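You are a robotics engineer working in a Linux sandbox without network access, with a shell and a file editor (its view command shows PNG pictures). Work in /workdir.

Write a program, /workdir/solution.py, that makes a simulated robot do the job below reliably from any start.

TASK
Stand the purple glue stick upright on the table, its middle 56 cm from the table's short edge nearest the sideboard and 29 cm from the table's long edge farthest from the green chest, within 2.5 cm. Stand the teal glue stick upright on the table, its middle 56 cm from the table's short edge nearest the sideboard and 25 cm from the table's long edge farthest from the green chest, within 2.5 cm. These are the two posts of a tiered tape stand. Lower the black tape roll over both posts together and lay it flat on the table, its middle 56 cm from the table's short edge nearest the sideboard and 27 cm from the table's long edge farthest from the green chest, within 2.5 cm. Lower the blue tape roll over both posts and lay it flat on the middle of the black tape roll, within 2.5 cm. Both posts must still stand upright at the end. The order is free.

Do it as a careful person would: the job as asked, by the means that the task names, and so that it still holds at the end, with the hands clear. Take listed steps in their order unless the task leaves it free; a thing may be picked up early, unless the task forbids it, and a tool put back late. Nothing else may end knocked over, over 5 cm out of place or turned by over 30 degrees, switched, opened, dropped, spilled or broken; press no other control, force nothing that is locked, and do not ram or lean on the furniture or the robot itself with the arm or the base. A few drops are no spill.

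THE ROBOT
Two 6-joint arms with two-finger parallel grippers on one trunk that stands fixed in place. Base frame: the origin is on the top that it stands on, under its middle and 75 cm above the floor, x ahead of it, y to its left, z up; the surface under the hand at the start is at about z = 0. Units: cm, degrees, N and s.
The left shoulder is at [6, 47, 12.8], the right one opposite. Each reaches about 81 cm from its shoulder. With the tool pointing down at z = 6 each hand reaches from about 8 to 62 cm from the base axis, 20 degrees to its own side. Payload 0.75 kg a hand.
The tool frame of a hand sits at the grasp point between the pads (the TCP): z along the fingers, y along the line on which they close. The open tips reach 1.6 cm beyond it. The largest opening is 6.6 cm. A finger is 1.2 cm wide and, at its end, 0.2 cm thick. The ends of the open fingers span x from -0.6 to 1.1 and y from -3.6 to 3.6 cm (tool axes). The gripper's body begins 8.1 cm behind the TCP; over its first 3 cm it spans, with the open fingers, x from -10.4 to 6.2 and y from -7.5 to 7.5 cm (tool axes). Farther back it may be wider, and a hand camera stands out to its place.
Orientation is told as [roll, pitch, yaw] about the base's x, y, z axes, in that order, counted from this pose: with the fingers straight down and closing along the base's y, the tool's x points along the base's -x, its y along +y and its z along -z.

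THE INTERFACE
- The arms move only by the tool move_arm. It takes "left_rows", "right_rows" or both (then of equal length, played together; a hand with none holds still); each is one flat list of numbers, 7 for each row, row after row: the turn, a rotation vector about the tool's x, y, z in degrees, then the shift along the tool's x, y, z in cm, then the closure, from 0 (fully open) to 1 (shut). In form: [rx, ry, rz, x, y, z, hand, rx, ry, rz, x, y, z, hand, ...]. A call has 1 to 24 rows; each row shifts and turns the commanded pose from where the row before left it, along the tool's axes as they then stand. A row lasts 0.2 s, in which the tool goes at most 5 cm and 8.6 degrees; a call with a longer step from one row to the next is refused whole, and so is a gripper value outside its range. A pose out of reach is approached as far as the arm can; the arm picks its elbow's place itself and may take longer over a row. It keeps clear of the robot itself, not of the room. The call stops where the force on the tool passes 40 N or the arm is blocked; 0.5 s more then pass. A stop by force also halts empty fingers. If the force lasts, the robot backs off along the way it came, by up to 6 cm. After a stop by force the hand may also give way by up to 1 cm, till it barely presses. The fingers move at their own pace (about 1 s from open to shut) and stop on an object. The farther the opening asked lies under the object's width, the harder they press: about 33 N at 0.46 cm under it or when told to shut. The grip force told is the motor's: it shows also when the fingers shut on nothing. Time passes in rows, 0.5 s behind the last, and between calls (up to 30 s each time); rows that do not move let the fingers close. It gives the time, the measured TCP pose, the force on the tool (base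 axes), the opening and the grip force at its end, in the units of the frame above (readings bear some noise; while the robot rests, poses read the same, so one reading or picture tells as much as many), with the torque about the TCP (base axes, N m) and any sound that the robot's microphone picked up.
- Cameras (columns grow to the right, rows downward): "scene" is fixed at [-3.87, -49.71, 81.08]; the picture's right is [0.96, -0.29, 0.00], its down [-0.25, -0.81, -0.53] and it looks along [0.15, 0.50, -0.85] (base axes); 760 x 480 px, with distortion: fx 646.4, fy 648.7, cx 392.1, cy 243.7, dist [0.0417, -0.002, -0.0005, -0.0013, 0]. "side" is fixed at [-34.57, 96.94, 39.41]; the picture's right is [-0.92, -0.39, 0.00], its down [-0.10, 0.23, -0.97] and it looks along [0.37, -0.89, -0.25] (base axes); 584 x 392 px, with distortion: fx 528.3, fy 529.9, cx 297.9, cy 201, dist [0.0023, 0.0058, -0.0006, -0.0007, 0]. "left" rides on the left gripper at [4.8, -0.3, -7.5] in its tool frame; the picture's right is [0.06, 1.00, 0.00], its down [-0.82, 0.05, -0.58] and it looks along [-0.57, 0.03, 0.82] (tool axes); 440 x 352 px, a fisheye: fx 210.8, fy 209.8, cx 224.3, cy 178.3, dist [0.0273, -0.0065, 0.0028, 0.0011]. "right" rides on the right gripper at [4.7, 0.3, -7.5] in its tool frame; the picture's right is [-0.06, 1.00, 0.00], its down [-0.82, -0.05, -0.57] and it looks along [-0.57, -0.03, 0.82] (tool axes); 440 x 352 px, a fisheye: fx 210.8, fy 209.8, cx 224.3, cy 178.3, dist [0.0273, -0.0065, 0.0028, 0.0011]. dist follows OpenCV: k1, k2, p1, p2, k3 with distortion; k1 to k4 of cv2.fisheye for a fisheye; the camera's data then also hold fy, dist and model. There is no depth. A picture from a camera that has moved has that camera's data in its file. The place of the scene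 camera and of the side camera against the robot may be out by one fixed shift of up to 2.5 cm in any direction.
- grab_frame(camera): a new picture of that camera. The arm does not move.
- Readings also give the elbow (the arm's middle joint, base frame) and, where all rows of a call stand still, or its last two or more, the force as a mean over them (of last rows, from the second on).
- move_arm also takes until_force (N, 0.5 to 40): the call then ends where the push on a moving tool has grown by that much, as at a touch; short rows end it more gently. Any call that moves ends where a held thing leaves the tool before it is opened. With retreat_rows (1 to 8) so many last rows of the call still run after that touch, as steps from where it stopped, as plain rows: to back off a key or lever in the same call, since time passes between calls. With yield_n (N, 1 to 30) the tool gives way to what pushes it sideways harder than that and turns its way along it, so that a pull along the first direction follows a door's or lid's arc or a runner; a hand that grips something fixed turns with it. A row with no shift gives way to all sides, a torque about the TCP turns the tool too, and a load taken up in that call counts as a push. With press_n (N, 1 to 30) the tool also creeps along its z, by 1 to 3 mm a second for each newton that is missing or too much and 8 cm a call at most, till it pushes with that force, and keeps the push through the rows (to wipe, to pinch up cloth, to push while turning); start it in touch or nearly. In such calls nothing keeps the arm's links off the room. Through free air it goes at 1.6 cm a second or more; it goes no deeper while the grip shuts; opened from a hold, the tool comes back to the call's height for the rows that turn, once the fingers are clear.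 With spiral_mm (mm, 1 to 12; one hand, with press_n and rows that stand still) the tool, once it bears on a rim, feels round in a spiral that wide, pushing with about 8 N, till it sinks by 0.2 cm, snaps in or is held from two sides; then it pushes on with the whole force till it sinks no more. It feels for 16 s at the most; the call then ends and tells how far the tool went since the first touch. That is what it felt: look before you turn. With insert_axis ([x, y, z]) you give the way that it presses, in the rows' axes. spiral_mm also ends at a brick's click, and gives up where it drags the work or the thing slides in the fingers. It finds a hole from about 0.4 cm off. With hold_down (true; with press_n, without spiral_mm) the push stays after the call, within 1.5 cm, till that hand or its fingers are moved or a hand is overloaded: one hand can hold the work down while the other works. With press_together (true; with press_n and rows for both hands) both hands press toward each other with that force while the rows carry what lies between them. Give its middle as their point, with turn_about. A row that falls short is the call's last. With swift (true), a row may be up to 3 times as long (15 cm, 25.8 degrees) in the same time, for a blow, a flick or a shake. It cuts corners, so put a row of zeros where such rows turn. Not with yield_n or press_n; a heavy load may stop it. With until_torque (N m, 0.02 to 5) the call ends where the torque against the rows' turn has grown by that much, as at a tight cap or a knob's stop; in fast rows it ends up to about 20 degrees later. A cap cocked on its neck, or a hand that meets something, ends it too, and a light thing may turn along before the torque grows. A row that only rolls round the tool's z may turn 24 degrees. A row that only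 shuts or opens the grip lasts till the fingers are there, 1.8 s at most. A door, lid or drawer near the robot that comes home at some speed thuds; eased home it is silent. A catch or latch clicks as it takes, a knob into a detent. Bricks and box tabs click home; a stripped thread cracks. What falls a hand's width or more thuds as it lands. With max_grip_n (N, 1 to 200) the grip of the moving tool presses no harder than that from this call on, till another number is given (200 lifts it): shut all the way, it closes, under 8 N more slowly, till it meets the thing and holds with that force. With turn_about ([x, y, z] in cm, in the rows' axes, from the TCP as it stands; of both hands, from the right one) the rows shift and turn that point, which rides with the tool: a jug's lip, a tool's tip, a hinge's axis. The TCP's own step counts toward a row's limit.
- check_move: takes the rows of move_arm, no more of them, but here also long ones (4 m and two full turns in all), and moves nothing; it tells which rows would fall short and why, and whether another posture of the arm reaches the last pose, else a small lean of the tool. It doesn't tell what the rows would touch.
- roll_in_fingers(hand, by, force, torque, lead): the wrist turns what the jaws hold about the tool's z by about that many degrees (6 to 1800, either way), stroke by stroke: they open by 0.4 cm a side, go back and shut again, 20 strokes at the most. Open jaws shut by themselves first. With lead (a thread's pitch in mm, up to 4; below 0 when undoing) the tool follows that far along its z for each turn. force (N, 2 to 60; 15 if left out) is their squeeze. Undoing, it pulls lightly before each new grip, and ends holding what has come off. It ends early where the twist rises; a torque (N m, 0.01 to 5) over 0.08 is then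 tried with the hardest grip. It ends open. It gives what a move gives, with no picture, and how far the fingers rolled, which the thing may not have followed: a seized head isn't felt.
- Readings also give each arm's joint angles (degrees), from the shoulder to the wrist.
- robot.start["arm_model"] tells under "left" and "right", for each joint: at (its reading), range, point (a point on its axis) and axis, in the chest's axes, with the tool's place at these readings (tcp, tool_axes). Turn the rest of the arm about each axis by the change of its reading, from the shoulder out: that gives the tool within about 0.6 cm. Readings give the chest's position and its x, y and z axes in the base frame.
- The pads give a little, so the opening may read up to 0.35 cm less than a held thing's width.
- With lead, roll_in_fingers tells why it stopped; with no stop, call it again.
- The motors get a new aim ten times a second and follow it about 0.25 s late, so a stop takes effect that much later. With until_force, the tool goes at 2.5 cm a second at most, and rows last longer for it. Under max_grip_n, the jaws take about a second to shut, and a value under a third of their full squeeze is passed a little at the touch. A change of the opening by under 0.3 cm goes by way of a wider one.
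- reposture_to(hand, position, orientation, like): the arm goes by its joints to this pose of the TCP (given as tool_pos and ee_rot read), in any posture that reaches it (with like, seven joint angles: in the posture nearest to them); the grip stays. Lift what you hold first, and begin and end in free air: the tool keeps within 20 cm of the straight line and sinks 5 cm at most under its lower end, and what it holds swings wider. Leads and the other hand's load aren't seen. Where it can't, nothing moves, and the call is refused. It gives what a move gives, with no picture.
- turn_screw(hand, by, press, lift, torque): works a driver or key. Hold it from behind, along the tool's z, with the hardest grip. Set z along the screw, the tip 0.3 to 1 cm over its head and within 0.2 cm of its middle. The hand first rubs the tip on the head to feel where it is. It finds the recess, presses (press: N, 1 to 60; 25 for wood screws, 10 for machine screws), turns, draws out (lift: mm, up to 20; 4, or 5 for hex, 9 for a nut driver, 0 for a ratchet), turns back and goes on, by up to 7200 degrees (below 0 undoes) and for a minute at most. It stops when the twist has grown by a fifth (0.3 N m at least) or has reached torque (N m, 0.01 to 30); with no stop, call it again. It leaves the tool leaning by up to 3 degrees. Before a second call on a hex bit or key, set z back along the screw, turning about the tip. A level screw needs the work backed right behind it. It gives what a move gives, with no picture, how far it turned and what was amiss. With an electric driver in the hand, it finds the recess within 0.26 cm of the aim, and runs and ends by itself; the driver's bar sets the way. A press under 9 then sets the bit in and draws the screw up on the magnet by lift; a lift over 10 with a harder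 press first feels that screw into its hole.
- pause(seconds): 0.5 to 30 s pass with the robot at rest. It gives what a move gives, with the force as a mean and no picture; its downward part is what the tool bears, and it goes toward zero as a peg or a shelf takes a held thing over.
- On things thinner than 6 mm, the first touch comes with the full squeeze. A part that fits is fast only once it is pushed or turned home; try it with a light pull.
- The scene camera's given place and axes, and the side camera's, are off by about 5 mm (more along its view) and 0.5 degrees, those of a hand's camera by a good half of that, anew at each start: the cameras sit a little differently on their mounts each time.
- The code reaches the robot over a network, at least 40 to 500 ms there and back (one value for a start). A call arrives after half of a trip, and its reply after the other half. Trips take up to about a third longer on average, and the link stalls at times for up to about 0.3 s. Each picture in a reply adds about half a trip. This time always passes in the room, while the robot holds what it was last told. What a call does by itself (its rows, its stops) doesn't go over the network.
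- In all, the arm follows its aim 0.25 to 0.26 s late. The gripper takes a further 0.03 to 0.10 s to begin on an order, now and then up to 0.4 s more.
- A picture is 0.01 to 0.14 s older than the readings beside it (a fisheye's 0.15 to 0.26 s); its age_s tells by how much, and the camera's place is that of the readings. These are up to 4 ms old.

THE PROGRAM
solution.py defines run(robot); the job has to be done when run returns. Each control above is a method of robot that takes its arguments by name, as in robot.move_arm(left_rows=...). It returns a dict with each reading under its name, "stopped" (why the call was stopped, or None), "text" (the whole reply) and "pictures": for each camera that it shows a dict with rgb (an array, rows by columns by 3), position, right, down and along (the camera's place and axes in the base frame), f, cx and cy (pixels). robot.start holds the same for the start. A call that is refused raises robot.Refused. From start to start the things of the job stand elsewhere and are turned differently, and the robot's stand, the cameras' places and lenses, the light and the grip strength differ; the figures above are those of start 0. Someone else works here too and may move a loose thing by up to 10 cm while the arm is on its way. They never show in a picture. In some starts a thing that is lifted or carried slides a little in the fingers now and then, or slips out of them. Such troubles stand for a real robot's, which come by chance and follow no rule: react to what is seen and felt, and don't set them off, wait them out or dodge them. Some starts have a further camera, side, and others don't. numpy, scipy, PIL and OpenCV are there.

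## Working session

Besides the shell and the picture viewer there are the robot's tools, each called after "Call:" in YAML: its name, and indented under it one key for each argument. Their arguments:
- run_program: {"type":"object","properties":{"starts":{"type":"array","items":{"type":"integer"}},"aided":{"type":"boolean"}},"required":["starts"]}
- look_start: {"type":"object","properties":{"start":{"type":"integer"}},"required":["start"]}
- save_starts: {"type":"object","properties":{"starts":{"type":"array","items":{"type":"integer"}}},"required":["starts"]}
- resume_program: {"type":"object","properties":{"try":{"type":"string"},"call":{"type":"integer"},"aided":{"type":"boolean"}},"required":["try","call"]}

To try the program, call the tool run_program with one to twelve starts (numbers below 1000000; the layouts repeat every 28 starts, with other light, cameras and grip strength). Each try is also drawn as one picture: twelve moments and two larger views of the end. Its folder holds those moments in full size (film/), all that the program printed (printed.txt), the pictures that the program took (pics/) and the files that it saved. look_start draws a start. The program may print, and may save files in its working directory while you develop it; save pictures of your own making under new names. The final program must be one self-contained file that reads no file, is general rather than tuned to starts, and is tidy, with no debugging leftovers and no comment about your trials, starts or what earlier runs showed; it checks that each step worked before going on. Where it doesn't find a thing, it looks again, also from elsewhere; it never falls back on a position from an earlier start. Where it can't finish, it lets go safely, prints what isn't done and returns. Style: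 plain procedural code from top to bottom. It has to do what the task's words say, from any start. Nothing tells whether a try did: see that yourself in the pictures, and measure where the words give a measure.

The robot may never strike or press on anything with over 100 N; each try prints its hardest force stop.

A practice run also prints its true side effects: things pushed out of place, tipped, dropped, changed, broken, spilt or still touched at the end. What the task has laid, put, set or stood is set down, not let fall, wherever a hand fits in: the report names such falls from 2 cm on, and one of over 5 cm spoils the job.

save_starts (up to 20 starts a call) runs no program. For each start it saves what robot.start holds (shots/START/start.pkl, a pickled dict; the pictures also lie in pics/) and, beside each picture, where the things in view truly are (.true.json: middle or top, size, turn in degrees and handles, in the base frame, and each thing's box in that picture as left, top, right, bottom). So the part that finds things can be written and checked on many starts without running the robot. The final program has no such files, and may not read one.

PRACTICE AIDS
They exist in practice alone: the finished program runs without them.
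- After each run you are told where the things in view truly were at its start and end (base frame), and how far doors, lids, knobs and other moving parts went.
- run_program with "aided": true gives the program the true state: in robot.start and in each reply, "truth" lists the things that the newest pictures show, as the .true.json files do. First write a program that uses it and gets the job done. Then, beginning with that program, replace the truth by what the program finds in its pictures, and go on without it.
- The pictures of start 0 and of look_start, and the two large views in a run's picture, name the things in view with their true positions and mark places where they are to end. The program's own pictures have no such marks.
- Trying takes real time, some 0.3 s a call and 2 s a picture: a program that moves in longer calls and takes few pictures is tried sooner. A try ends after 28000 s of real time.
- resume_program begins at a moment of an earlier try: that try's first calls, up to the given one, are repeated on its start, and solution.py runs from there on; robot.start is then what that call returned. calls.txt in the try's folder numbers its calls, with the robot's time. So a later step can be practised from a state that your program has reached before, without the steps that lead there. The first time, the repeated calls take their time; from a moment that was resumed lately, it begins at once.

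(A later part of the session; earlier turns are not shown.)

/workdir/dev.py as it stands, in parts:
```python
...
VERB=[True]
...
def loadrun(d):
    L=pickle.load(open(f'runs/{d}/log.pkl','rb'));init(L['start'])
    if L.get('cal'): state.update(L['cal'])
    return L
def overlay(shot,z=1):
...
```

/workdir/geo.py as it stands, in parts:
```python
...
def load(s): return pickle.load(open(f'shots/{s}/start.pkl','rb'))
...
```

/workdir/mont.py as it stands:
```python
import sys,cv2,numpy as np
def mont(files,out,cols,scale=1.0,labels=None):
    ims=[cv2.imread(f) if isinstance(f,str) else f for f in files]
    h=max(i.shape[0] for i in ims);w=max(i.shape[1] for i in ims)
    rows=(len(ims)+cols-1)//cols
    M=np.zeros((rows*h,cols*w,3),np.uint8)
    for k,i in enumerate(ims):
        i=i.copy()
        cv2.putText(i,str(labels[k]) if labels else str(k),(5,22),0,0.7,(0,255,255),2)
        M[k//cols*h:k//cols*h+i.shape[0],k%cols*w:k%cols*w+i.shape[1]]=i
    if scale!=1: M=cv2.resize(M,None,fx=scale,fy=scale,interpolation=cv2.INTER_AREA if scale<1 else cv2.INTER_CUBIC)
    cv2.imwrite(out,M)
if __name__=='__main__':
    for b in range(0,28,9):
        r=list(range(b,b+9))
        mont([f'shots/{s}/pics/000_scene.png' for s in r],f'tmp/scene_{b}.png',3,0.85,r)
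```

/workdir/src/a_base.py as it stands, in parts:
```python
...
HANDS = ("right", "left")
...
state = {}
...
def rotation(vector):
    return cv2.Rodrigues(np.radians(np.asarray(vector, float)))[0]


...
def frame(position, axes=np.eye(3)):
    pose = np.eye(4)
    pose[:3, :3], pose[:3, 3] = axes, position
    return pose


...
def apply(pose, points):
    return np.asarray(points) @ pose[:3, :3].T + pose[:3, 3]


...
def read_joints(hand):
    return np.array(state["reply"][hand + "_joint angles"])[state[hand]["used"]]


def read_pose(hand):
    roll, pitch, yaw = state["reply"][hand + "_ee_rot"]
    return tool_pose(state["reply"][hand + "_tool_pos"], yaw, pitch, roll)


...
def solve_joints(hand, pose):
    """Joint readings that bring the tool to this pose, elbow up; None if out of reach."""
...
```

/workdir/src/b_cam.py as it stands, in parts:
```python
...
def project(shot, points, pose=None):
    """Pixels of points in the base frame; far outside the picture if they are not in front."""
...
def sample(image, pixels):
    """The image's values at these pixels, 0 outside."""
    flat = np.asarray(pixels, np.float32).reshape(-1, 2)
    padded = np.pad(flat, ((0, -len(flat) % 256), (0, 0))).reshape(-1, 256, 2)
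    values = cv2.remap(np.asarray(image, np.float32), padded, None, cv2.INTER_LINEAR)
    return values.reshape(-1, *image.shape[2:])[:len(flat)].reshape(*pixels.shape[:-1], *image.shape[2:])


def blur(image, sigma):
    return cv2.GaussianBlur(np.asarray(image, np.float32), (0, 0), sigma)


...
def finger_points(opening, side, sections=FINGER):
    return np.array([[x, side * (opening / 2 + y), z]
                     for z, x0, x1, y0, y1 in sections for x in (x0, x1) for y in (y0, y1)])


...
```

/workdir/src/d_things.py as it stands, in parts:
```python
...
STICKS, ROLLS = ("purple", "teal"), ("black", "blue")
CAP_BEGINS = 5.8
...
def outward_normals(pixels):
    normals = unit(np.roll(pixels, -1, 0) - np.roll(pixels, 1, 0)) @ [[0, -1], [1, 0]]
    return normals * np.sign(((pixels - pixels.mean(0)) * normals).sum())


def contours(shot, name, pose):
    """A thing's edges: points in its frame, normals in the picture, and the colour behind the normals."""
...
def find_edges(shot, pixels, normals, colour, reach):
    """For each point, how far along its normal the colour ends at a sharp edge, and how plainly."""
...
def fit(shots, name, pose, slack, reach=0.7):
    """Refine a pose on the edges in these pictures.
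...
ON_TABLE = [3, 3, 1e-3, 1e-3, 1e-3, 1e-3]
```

View /workdir/tmp/a.png

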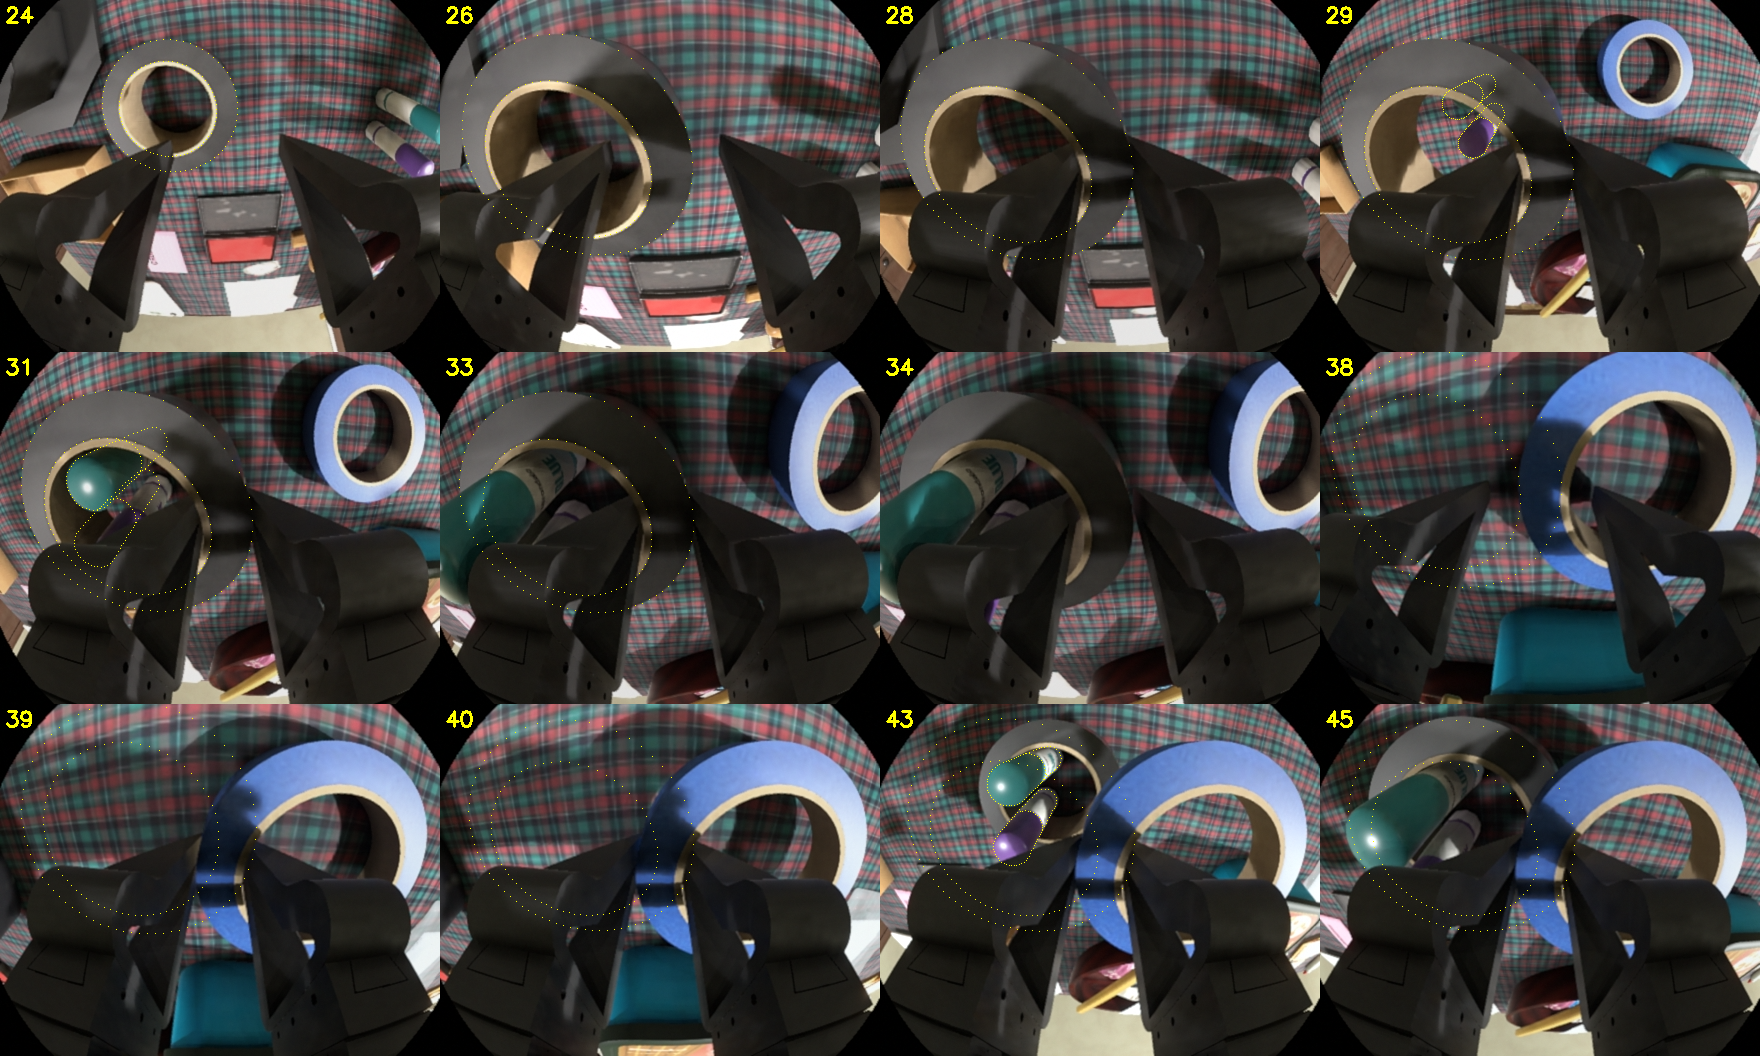

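```bash
cd /workdir && python3 - <<'E'
from dev import *
L=loadrun('007_start0');K=L['keep'][11:]
idx=[37,38,39,40]
mont([overlay(K[i],1) for i in idx],'tmp/a.png',4,1,idx)
for i,(n,k,o) in enumerate(L['calls']):
    if i>=180 and n=='move_arm': print(i,len(k['left_rows'])//7,o['time_s'],o['left_tool_pos'],o['left_ee_rot'],o['left_force'],o['left_grip_width'],o['left_gripper_force'])
print(L['calls'][184][2]['text'])
for d in('007_start0','007_start3'):
    L=loadrun(d)
    for h in HANDS: print(h,state[h]['offsets'],state[h]['mount'])
E
sed -n '/==== teal/,/==== purple/p' runs/007_start3/notes.txt | grep "  down\|  up" | sed -e 's/^\[[0-9]* t=[0-9.]*\]//'
```

```text
180 1 231.7 [3.32, 23.31, 1.58] [0.9, -1.5, -1.6] [0.6, -2.8, 5.1] 4.99 0.0
182 1 233.4 [3.27, 23.36, 1.57] [1.0, -1.5, -1.5] [-0.1, 0.4, 3.7] 1.53 32.9
184 4 235.2 [3.34, 23.82, 3.91] [2.5, -1.8, -1.4] [1.7, -0.4, -9.4] 0.46 0.0
186 9 236.4 [3.33, 23.67, 4.29] [2.1, -1.8, -1.4] [0.5, -0.3, 6.5] 0.0 22.7
time_s: 235.2
left_tool_pos: [3.34, 23.82, 3.91]
left_ee_rot: [2.5, -1.8, -1.4]
left_force: [1.7, -0.4, -9.4]
left_torque: [-0.33, 0.08, -0.04]
left_grip_width: 0.46
left_gripper_force: 0.0
left_joint angles: [97.8, -8.5, 0.0, 139.0, -1.9, 52.1, 97.6]
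left_elbow: [5.82, 45.76, 43.48]
right_tool_pos: [33.84, -47.67, 27.97]
right_ee_rot: [0.9, -1.6, 1.1]
right_force: [-2.9, 0.1, -1.9]
right_torque: [-0.02, -0.09, -0.07]
right_grip_width: 0.78
right_gripper_force: 0.1
right_joint angles: [-2.1, -15.6, 0.0, 96.6, 1.0, 97.4, -3.1]
right_elbow: [3.5, -46.82, 43.3]
left joints allow a turn about the tool's z of: [270.0, -70.0]
chest position: [0.01, -0.01, 12.8]
chest axes: [[1.0, 0.0, 0.0], [0.0, 1.0, 0.0], [0.0, 0.0, 1.0]]
right [-1.02 -0.74  0.15  1.62  1.83  0.62] [-0.2  -0.06  0.2  -0.05  0.17  0.01]
left [ 0.36 -0.17 -0.69  1.64  0.03  1.08] [ 0.18  0.01 -0.09 -0.04 -0.21 -0.01]
right [ 0.43  0.18  0.01 -0.68 -0.95 -0.05] [-0.09 -0.13  0.2   0.   -0.02  0.01]
left [ 0.58  0.55 -0.4  -1.71 -0.16 -0.68] [-0.21  0.27  0.01 -0.08 -0.05 -0.01]
   down 5.35 [-0.04  0.12 -0.32 -0.4   0.49 -0.24] [5.6, 12.8, 4.5]
   down 4. [-0.07 -0.02 -0.78 -0.51  0.58  0.31] [9.1, 19.8, 3.6]
   down 2.21 [ 0.07 -0.1  -0.01 -0.45  0.2   0.03] [9.8, 20.6, 2.2]
   down 1.1 [ 0.14  0.05  0.28  0.26 -0.2  -0.16] [7.6, 17.4, 1.2]
   down 0. [ 0.11 -0.01  0.3   0.66 -0.3  -0.13] [6.6, 15.3, 1.7]
   down 11. [-0.04  0.05  0.32  0.1   0.36  0.19] [2.8, 16.8, 3.1]
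   down 10.01 [ 0.05 -0.11  0.61  0.88 -0.47  0.12] [3.5, 11.6, 4.5]
   down 8.76 [-0.1  -0.09  0.93  1.08 -0.37  0.14] [0.0, 2.4, 5.1]
   down 7.5 [-0.17  0.1  -0.04  0.28  0.14  0.05] [0.1, 0.5, 6.1]
   down 6.25 [-0.04 -0.01  0.12  0.18 -0.05  0.07] [0.3, 0.9, 4.6]
   down 5. [ 0.18  0.06  0.01 -0.12 -0.05 -0.02] [-0.9, 1.5, 5.6]
   down 3.78 [ 0.05 -0.13 -0.03 -0.4   0.01 -0.09] [0.2, 1.9, 5.5]
   down 2.39 [ 0.04  0.    0.08  0.2  -0.08 -0.04] [1.1, 1.8, 4.8]
   down 1. [ 0.03  0.04 -0.02 -0.19  0.03  0.07] [0.5, 1.4, 5.3]
   down 0.48 [-0.04  0.03  0.01  0.27 -0.47 -0.  ] [0.3, 2.1, 4.8]
   down 0.04 [ 0.02 -0.04 -0.08 -0.43  0.03 -0.02] [-1.7, -3.6, 2.8]
   down -0.4 [ 0.05  0.06  0.17 -0.24  0.13 -0.01] [-0.8, 1.7, 4.3]
   up 1 [-0.08 -0.31 -0.95 -0.9   0.4  -0.03]
   up 2 [ 0.04 -0.02 -0.89 -1.1   0.39 -0.06]
   up 3.5 [ 0.13 -0.01 -0.08 -0.1  -0.12 -0.17]
   up 5 [ 0.13 -0.17 -0.03 -0.01 -0.23 -0.29]
   up 7 [ 0.1   0.13 -0.07  0.09 -0.05 -0.03]
   up 10 [ 0.07 -0.    0.15  0.19 -0.06 -0.2 ]
```

View /workdir/tmp/a.png

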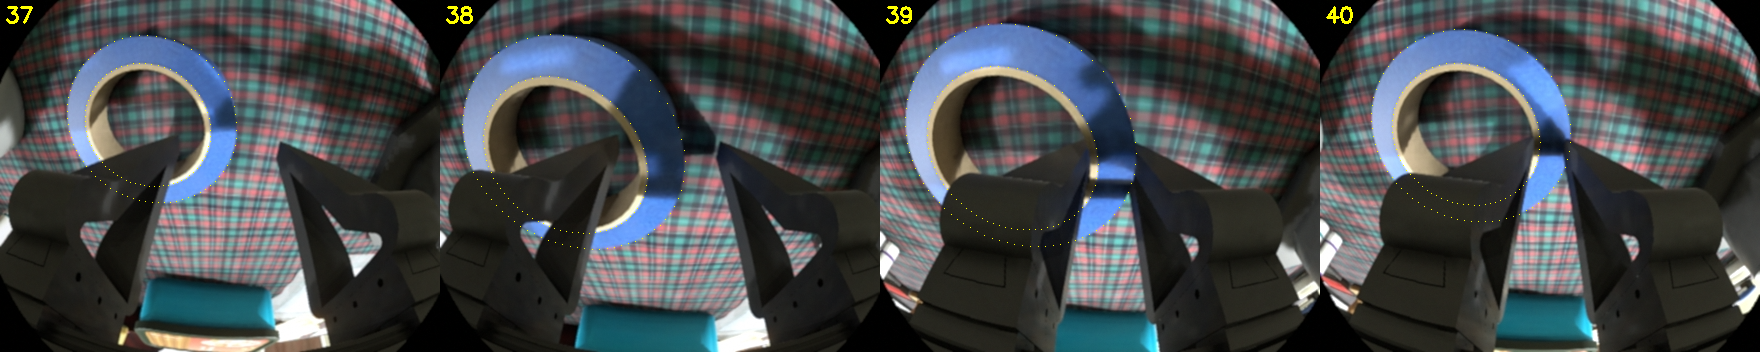

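```bash
cd /workdir
cat > fr.py <<'E'
from dev import *
def track(L,h):
    state['reply']=L['start'];cmd=read_pose(h);out=[]
    off=state[h]['offsets'].copy();state[h]['offsets']=np.zeros(6)
    for n,k,o in L['calls']:
        if n!='move_arm' or h+'_rows' not in k: continue
        for r in np.reshape(k[h+'_rows'],(-1,7)): cmd=cmd@frame(r[3:6],rotation(r[:3]))
        state['reply']=o
        if o['stopped']: break
        q=solve_joints(h,cmd)
        if q is not None: out.append((q,read_joints(h),solve_joints(h,read_pose(h)),o['time_s']))
    state[h]['offsets']=off
    return out
if __name__=='__main__':
    W,H=1500,150
    ims=[]
    for d in('007_start0','007_start3'):
        L=loadrun(d);o=track(L,'right')
        c=np.array([a[0] for a in o]);r=np.array([a[1] for a in o])
        lag=c-r;dq=np.diff(r,axis=0,prepend=r[:1])
        for j in range(6):
            p=lag[dq[:,j]>0.5,j];m=lag[dq[:,j]<-0.5,j]
            print(d,j,'pos %.2f±%.2f neg %.2f±%.2f'%(p.mean(),p.std(),m.mean(),m.std()),len(p),len(m))
            if d=='007_start3':
                im=np.full((H,W,3),255,np.uint8);cv2.line(im,(0,H//2),(W,H//2),(200,200,200))
                for i in range(len(o)):
                    col=(0,0,255) if dq[i,j]>0.15 else (255,0,0) if dq[i,j]<-0.15 else (0,160,0)
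                    cv2.circle(im,(10+i*W//(len(o)+2),int(H/2-lag[i,j]*30)),3,col,-1)
                ims.append(im)
    cv2.imwrite('tmp/a.png',np.vstack(ims))
E
python3 fr.py
```

```text
007_start0 0 pos 0.12±0.41 neg -0.11±0.20 12 7
007_start0 1 pos 0.48±0.20 neg -1.40±0.68 36 30
007_start0 2 pos 0.22±0.27 neg -0.69±0.32 59 30
007_start0 3 pos 0.43±0.50 neg 0.15±0.37 11 12
007_start0 4 pos 0.32±0.24 neg -0.20±0.25 35 60
007_start0 5 pos 0.20±0.39 neg -0.15±0.34 20 8
007_start3 0 pos 0.05±0.30 neg -0.50±0.14 12 5
007_start3 1 pos 0.10±0.33 neg -1.62±0.75 35 24
007_start3 2 pos 0.47±0.24 neg -0.44±0.28 58 28
007_start3 3 pos 0.50±0.42 neg 0.28±0.31 6 11
007_start3 4 pos 0.04±0.25 neg -0.45±0.24 32 61
007_start3 5 pos -0.04±0.33 neg -0.58±0.35 16 10
```

View /workdir/tmp/a.png

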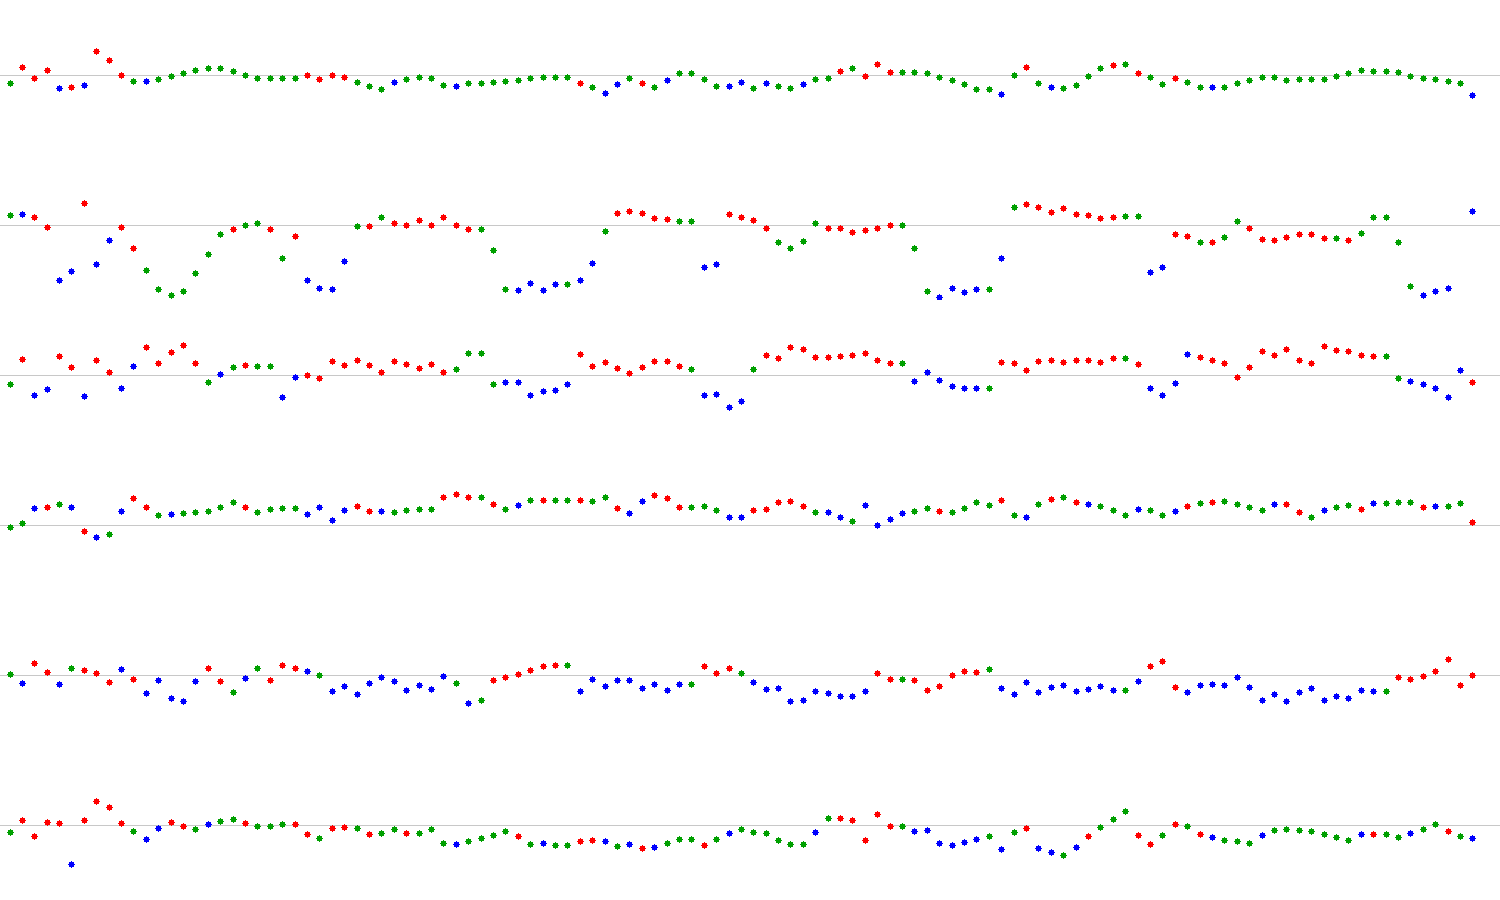

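```bash
cd /workdir && cat > fm.py <<'E'
from dev import *
data=[]
for d in ['006_start%d'%s for s in (1,9,14,16,32,3)]+['007_start0','007_start3']:
    L=pickle.load(open(f'runs/{d}/log.pkl','rb'))
    for h in HANDS:
        S=[k for k in L['keep'][:12 if d[2]=='6' else 11] if k['camera']==h]
        data.append((d,h,S))
if __name__=='__main__':
    ims=[]
    for d,h,S in data[:2]+data[4:6]+data[12:14]:
        A=np.array([blur(s['rgb'],0.5) for s in S])
        im=cv2.resize(A.mean(0)[...,::-1].astype(np.uint8),None,fx=3,fy=3,interpolation=cv2.INTER_CUBIC)
        s=S[0];on=np.linalg.inv(s['reading'])@s['told']
        for side in(-1,1):
            for u,v in project(s,finger_points(6.6,side),on):
                cv2.circle(im,(int(u*3+1),int(v*3+1)),2,(0,255,255),-1)
        ims.append(im[330:900,200:1150])
        print(d,h,on[:3,3],s['f'],s['cx'],s['cy'])
    mont(ims,'tmp/a.png',2,0.8)
E
python3 fm.py
```

```text
006_start1 right [ 4.8   0.3  -7.44] 210.8 224.3 178.3
006_start1 left [ 4.89 -0.34 -7.51] 210.8 224.3 178.3
006_start14 right [ 4.75  0.39 -7.44] 210.8 224.3 178.3
006_start14 left [ 4.69 -0.38 -7.52] 210.8 224.3 178.3
007_start0 right [ 4.81  0.4  -7.44] 210.8 224.3 178.3
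007_start0 left [ 4.73 -0.29 -7.54] 210.8 224.3 178.3
```

View /workdir/tmp/a.png

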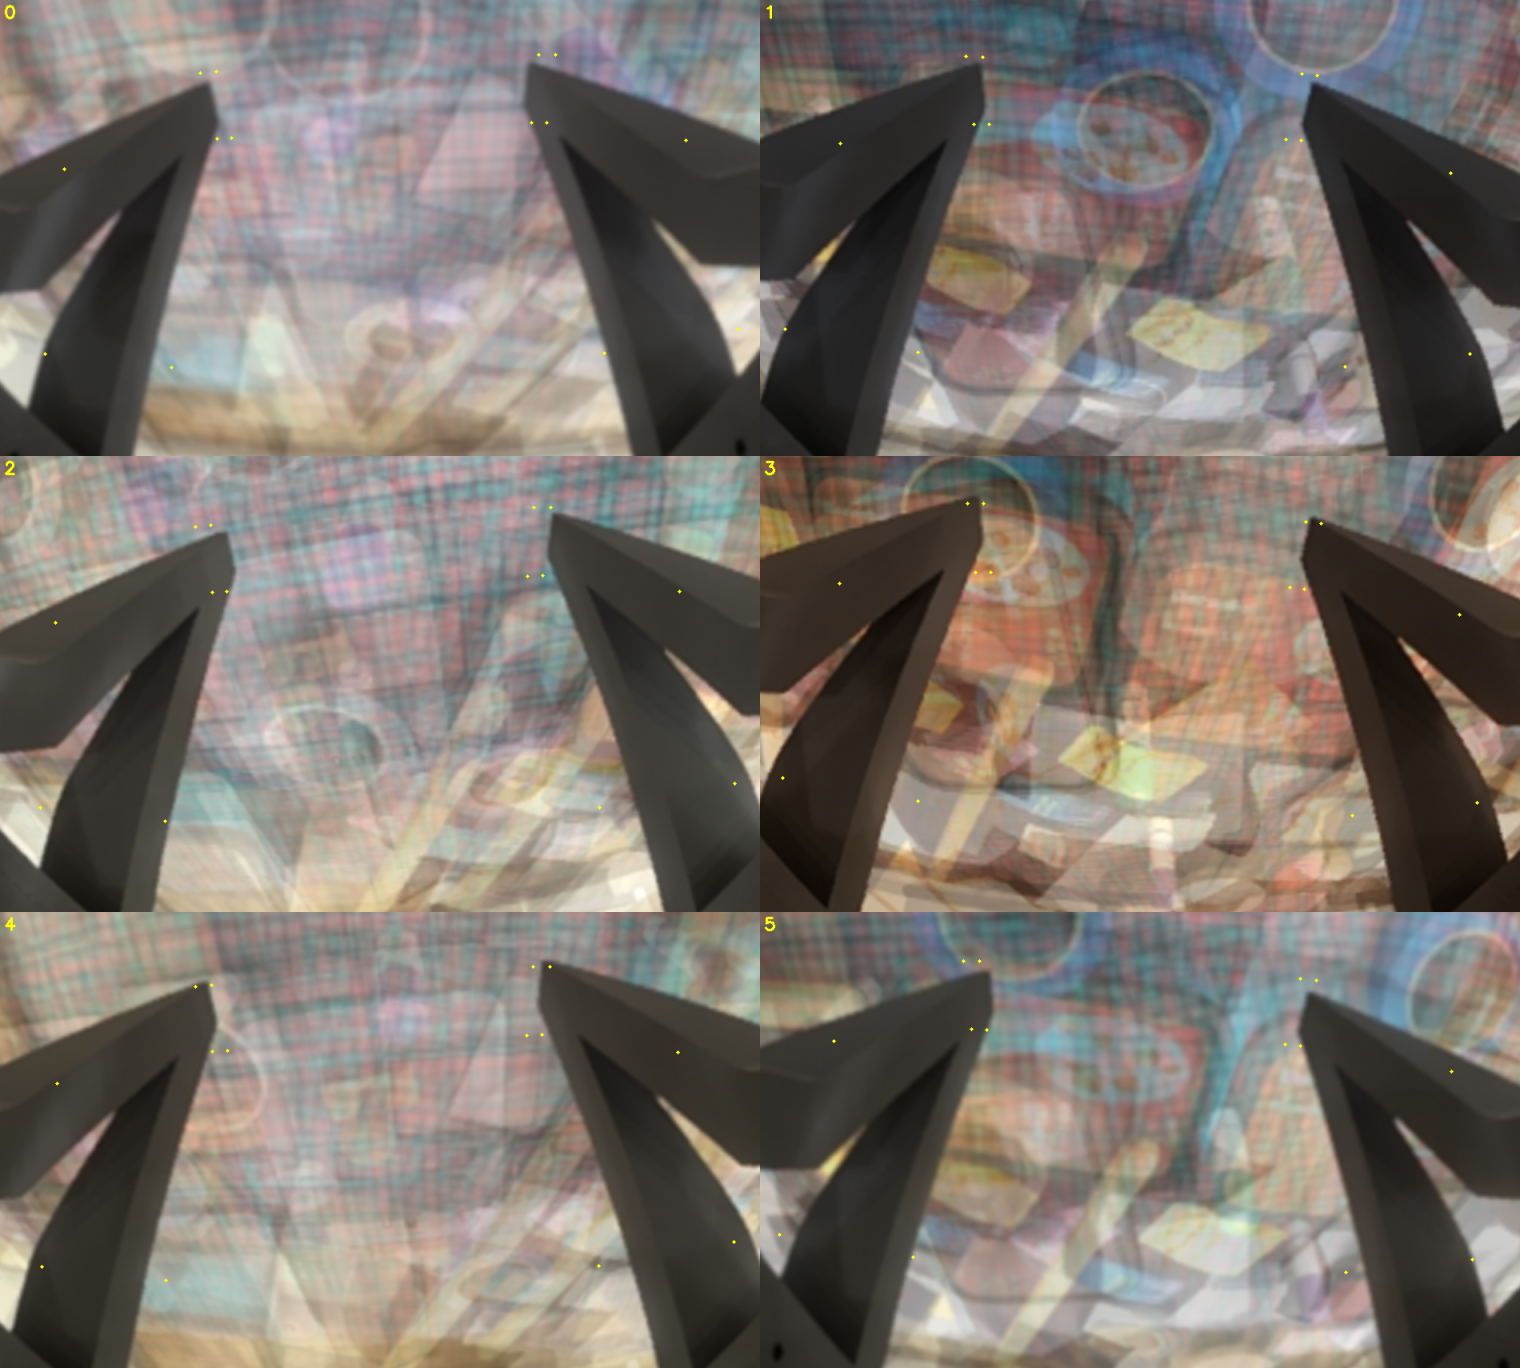

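```bash
cd /workdir && cat > t6.py <<'E'
from fm import *
from scipy.optimize import minimize
for d,h,S in data[12:14]:
    print(d,h,[(np.linalg.inv(s['reading'])@s['told'])[:3,3] for s in S])
def edge_of(E):
    out=[]
    for side in(-1,1):
        P=np.concatenate([np.linspace(E[k],E[k+1],n+2)[1:-1] for k,n in((0,14),(2,4),(3,14))])
        out.append(P*[1,side,1]+[0,3.3*side,0])
    return out
def prep(S):
    light=np.log(blur(np.mean([s['rgb'] for s in S],0),0.8).mean(2)+8)
    on=np.mean([np.linalg.inv(s['reading'])@s['told'] for s in S],0)
    return light,on,S[0]
D=[prep(S) for _,_,S in data]
def score(D1,E,shifts):
    light,on,s=D1;tot=0
    for side,P in zip((-1,1),edge_of(E)):
        px=project(s,P,on);n=outward_normals(px);n[0]=n[1];n[-1]=n[-2]
        px=project(s,P[None]-shifts[:,None],on)
        tot=tot+np.tanh((sample(light,px+1.5*n)-sample(light,px-1.5*n))/0.8).mean(1)/2
    return tot
G=np.stack(np.meshgrid(*[np.arange(-8,9)]*3),-1).reshape(-1,3)
def best(D1,E):
    b=np.zeros(3)
    for st in(0.1,0.02):
        sh=b+st*G;sc=score(D1,E,sh);b=sh[sc.argmax()]
    return b,sc.max()
mk=lambda v:np.array([(v[0],v[1],-1.5),(v[2],v[3],1.6),(v[2],0,1.6),(v[4],0,1.6),(v[5],v[6],-3)])
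v=np.array([1.6,1.9,0.6,0.15,-0.55,-1.6,0.3])
for it in range(5):
    B=[best(d,mk(v)) for d in D];M=np.array([b for b,_ in B]);print(it,'mean',M.mean(0),'sd',M.std(0),np.mean([s for _,s in B]))
    M=M-M.mean(0)*(0.7 if it<3 else 0)
    r=minimize(lambda v:-sum(score(d,mk(v),m[None])[0] for d,m in zip(D,M)),v,method='Powell',options=dict(xtol=1e-2,ftol=1e-4));v=r.x;print(v,-r.fun/len(D))
for (d,h,S),(b,s) in zip(data,B):
    m=pickle.load(open(f'tmp/cal{d[9:]}.pkl','rb'))[0][h]['mount'] if d[2]=='6' else loadrun(d)['cal'][h]['mount']
    print(d,h,b,round(s,2),'BA',m[:3])
E
python3 t6.py
```

```text
007_start0 right [array([ 4.81,  0.4 , -7.44]), array([ 4.8 ,  0.45, -7.46]), array([ 4.75,  0.41, -7.44]), array([ 4.77,  0.28, -7.43]), array([ 4.74,  0.34, -7.47]), array([ 4.73,  0.32, -7.46])]
007_start0 left [array([ 4.73, -0.29, -7.54]), array([ 4.82, -0.2 , -7.55]), array([ 4.63, -0.31, -7.54]), array([ 4.69, -0.37, -7.51])]
0 mean [-0.15 -0.01  0.43] sd [0.24 0.18 0.29] 0.388472
[ 1.2   2.03  0.77 -0.07 -0.21 -1.52  0.28] 0.4776737
1 mean [-0.08 -0.01  0.03] sd [0.24 0.19 0.28] 0.6065494
[ 1.3   1.85  0.83 -0.09 -0.17 -1.49  0.29] 0.6043955
2 mean [-0.03 -0.01  0.04] sd [0.24 0.19 0.28] 0.60809314
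[ 1.3   1.88  0.85 -0.1  -0.15 -1.48  0.29] 0.60526675
3 mean [-0.02 -0.01  0.05] sd [0.24 0.19 0.28] 0.60830194
[ 1.3   1.88  0.85 -0.11 -0.17 -1.49  0.29] 0.6096177
4 mean [-0.02 -0.01  0.06] sd [0.23 0.19 0.28] 0.6102668
[ 1.3   1.88  0.85 -0.11 -0.17 -1.5   0.29] 0.6104562
006_start1 right [ 0.2   0.22 -0.14] 0.57 BA [ 0.25 -0.05  0.27]
006_start1 left [ 0.02 -0.12  0.18] 0.66 BA [0.05 0.02 0.11]
006_start9 right [ 0.58  0.24 -0.48] 0.61 BA [ 0.55  0.3  -0.06]
006_start9 left [ 0.12 -0.04  0.02] 0.64 BA [ 0.19 -0.07  0.01]
006_start14 right [ 0.08 -0.28 -0.08] 0.62 BA [ 0.11 -0.37  0.3 ]
006_start14 left [-0.28 -0.02 -0.04] 0.66 BA [-0.2   0.15  0.  ]
006_start16 right [-0.08 -0.36  0.08] 0.63 BA [-0.   -0.3   0.11]
006_start16 left [-0.26  0.18  0.92] 0.57 BA [-0.24  0.32  0.19]
006_start32 right [ 0.16 -0.02  0.  ] 0.56 BA [0.2  0.08 0.03]
006_start32 left [-0.06 -0.18  0.06] 0.68 BA [-0.06 -0.13 -0.01]
006_start3 right [-0.1  -0.06  0.28] 0.59 BA [-0.12 -0.08  0.21]
006_start3 left [-0.3   0.26  0.02] 0.57 BA [-0.11  0.3  -0.04]
007_start0 right [-0.26 -0.04  0.1 ] 0.63 BA [-0.2  -0.06  0.2 ]
007_start0 left [ 0.2  -0.18 -0.2 ] 0.6 BA [ 0.18  0.01 -0.09]
007_start3 right [-0.1  -0.08  0.28] 0.6 BA [-0.09 -0.13  0.2 ]
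007_start3 left [-0.3   0.24  0.02] 0.58 BA [-0.21  0.27  0.01]
```

```bash
cd /workdir
cat > t7.py <<'E'
from dev import *
import geo
VERB[0]=False
for s in (0,1,2,3):
    S=geo.load(s);state['reply']=S
    print([ (np.linalg.inv(read_pose(h))@np.r_[S['pictures'][h]['position'],1])[:3] for h in HANDS])
cases=[]
for d in('007_start0','007_start3'):
    L=loadrun(d);K=L['keep']
    for n,idx in(('teal',[11,12,13]),('purple',[23,24,25]),('black',[35,36,37] if d[-1]=='3' else []),('blue',[47,48,49] if d[-1]=='0' else [])):
        if idx: cases.append((dict(state),n,[K[i] for i in idx]+K[1:11],K[idx[0]]['fits'][0][1]))
for st,n,S,P in cases:
    state.update(st)
    F,q=fit(S,n,P,ON_TABLE);F5,q5=fit(S,n,P,[3,3,2,15,15,1e-3])
    print(n,F[:3,3],q.round(2),'free',F5[:3,3],F5[:3,2],q5.round(2))
    bins={}
    for s in S[:3]:
        for k,(pts,nr,c) in enumerate(contours(s,n,F)):
            px=project(s,apply(F,pts));o,stg,cl=find_edges(s,px,nr,c,5)
            sc=np.linalg.norm(apply(F,pts)-s['pose'][:3,3],axis=1)/s['f']
            for p,oo,g,c_,x in zip(pts,o,stg,cl,sc):
                if c_ and g>0.4:
                    key=(k,'end' if p[2]<0.05 or abs(p[2]-CAP_BEGINS)<0.03 else 'top' if p[2]>9.1 else 'side') if n in STICKS else k
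                    bins.setdefault(key,[]).append(oo*x)
    print('   ',{k:(round(float(np.median(v)),2),len(v)) for k,v in sorted(bins.items())})
L=loadrun('007_start0');K=L['keep']
ims=[]
for i,n in((2,'purple'),(3,'teal'),(4,'teal'),(5,'purple'),(9,'purple'),(10,'teal'),(22,'purple'),(35,'teal')):
    s=dict(K[i]);P=[c for c in cases if c[1]==n][0][3] if i<30 else s['fits'][0][1]
    if i>30: P=K[22]['fits'][0][1]
    s['fits']=[(n,P)];c=project(s,apply(P,[0,0,5]))
    im=overlay(s,4);u,v=(c*4).astype(int);im=cv2.copyMakeBorder(im,200,200,200,200,0)[v:v+400,u:u+400];ims.append(im)
mont(ims,'tmp/a.png',4)
E
python3 t7.py
```

```text
[array([ 4.77,  0.33, -7.46]), array([ 4.66, -0.23, -7.58])]
[array([ 4.75,  0.23, -7.5 ]), array([ 4.83, -0.26, -7.56])]
[array([ 4.77,  0.32, -7.46]), array([ 4.7 , -0.28, -7.55])]
[array([ 4.69,  0.27, -7.48]), array([ 4.78, -0.4 , -7.55])]
teal [17.19  2.27  0.  ] 0.66 free [17.21  2.27  0.21] [-0.01  0.    1.  ] 0.75
    {(0, 'end'): (-0.03, 50), (0, 'side'): (-0.03, 43), (0, 'top'): (0.03, 72), (1, 'end'): (-0.27, 27), (1, 'side'): (0.11, 27)}
purple [ 27.  -10.6   0. ] 0.71 free [ 26.93 -10.57   0.13] [ 0. -0.  1.] 0.73
    {(0, 'end'): (0.0, 49), (0, 'side'): (0.0, 43), (0, 'top'): (0.0, 73), (1, 'end'): (0.11, 27), (1, 'side'): (0.12, 30)}
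blue [ 2.43 17.73  0.  ] 0.91 free [ 2.43 17.73  0.02] [0. 0. 1.] 0.91
    {0: (-0.03, 162), 1: (0.0, 165)}
teal [28.84  0.14  0.  ] 0.7 free [28.72  0.13  0.18] [0.01 0.   1.  ] 0.77
    {(0, 'end'): (0.0, 50), (0, 'side'): (0.0, 43), (0, 'top'): (0.03, 68), (1, 'end'): (0.09, 27), (1, 'side'): (0.14, 33)}
purple [ 10.91 -18.08   0.  ] 0.66 free [ 10.86 -18.08   0.23] [-0. -0.  1.] 0.82
    {(0, 'end'): (-0.02, 46), (0, 'side'): (0.0, 43), (0, 'top'): (0.07, 83), (1, 'end'): (0.11, 27), (1, 'side'): (0.11, 30)}
black [ 15.74 -29.99   0.  ] 0.85 free [ 15.77 -30.01   0.08] [-0.    0.01  1.  ] 0.85
    {0: (-0.03, 162), 1: (0.04, 157)}Traceback (most recent call last):
  File "/workdir/t7.py", line 33, in <module>
    mont(ims,'tmp/a.png',4)
    ~~~~^^^^^^^^^^^^^^^^^^^
  File "/workdir/mont.py", line 9, in mont
    cv2.putText(i,str(labels[k]) if labels else str(k),(5,22),0,0.7,(0,255,255),2)
    ~~~~~~~~~~~^^^^^^^^^^^^^^^^^^^^^^^^^^^^^^^^^^^^^^^^^^^^^^^^^^^^^^^^^^^^^^^^^^^
cv2.error: OpenCV(4.12.0) :-1: error: (-5:Bad argument) in function 'putText'
> Overload resolution failed:
>  - Layout of the output array img is incompatible with cv::Mat
>  - Expected Ptr<cv::UMat> for argument 'img'
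```

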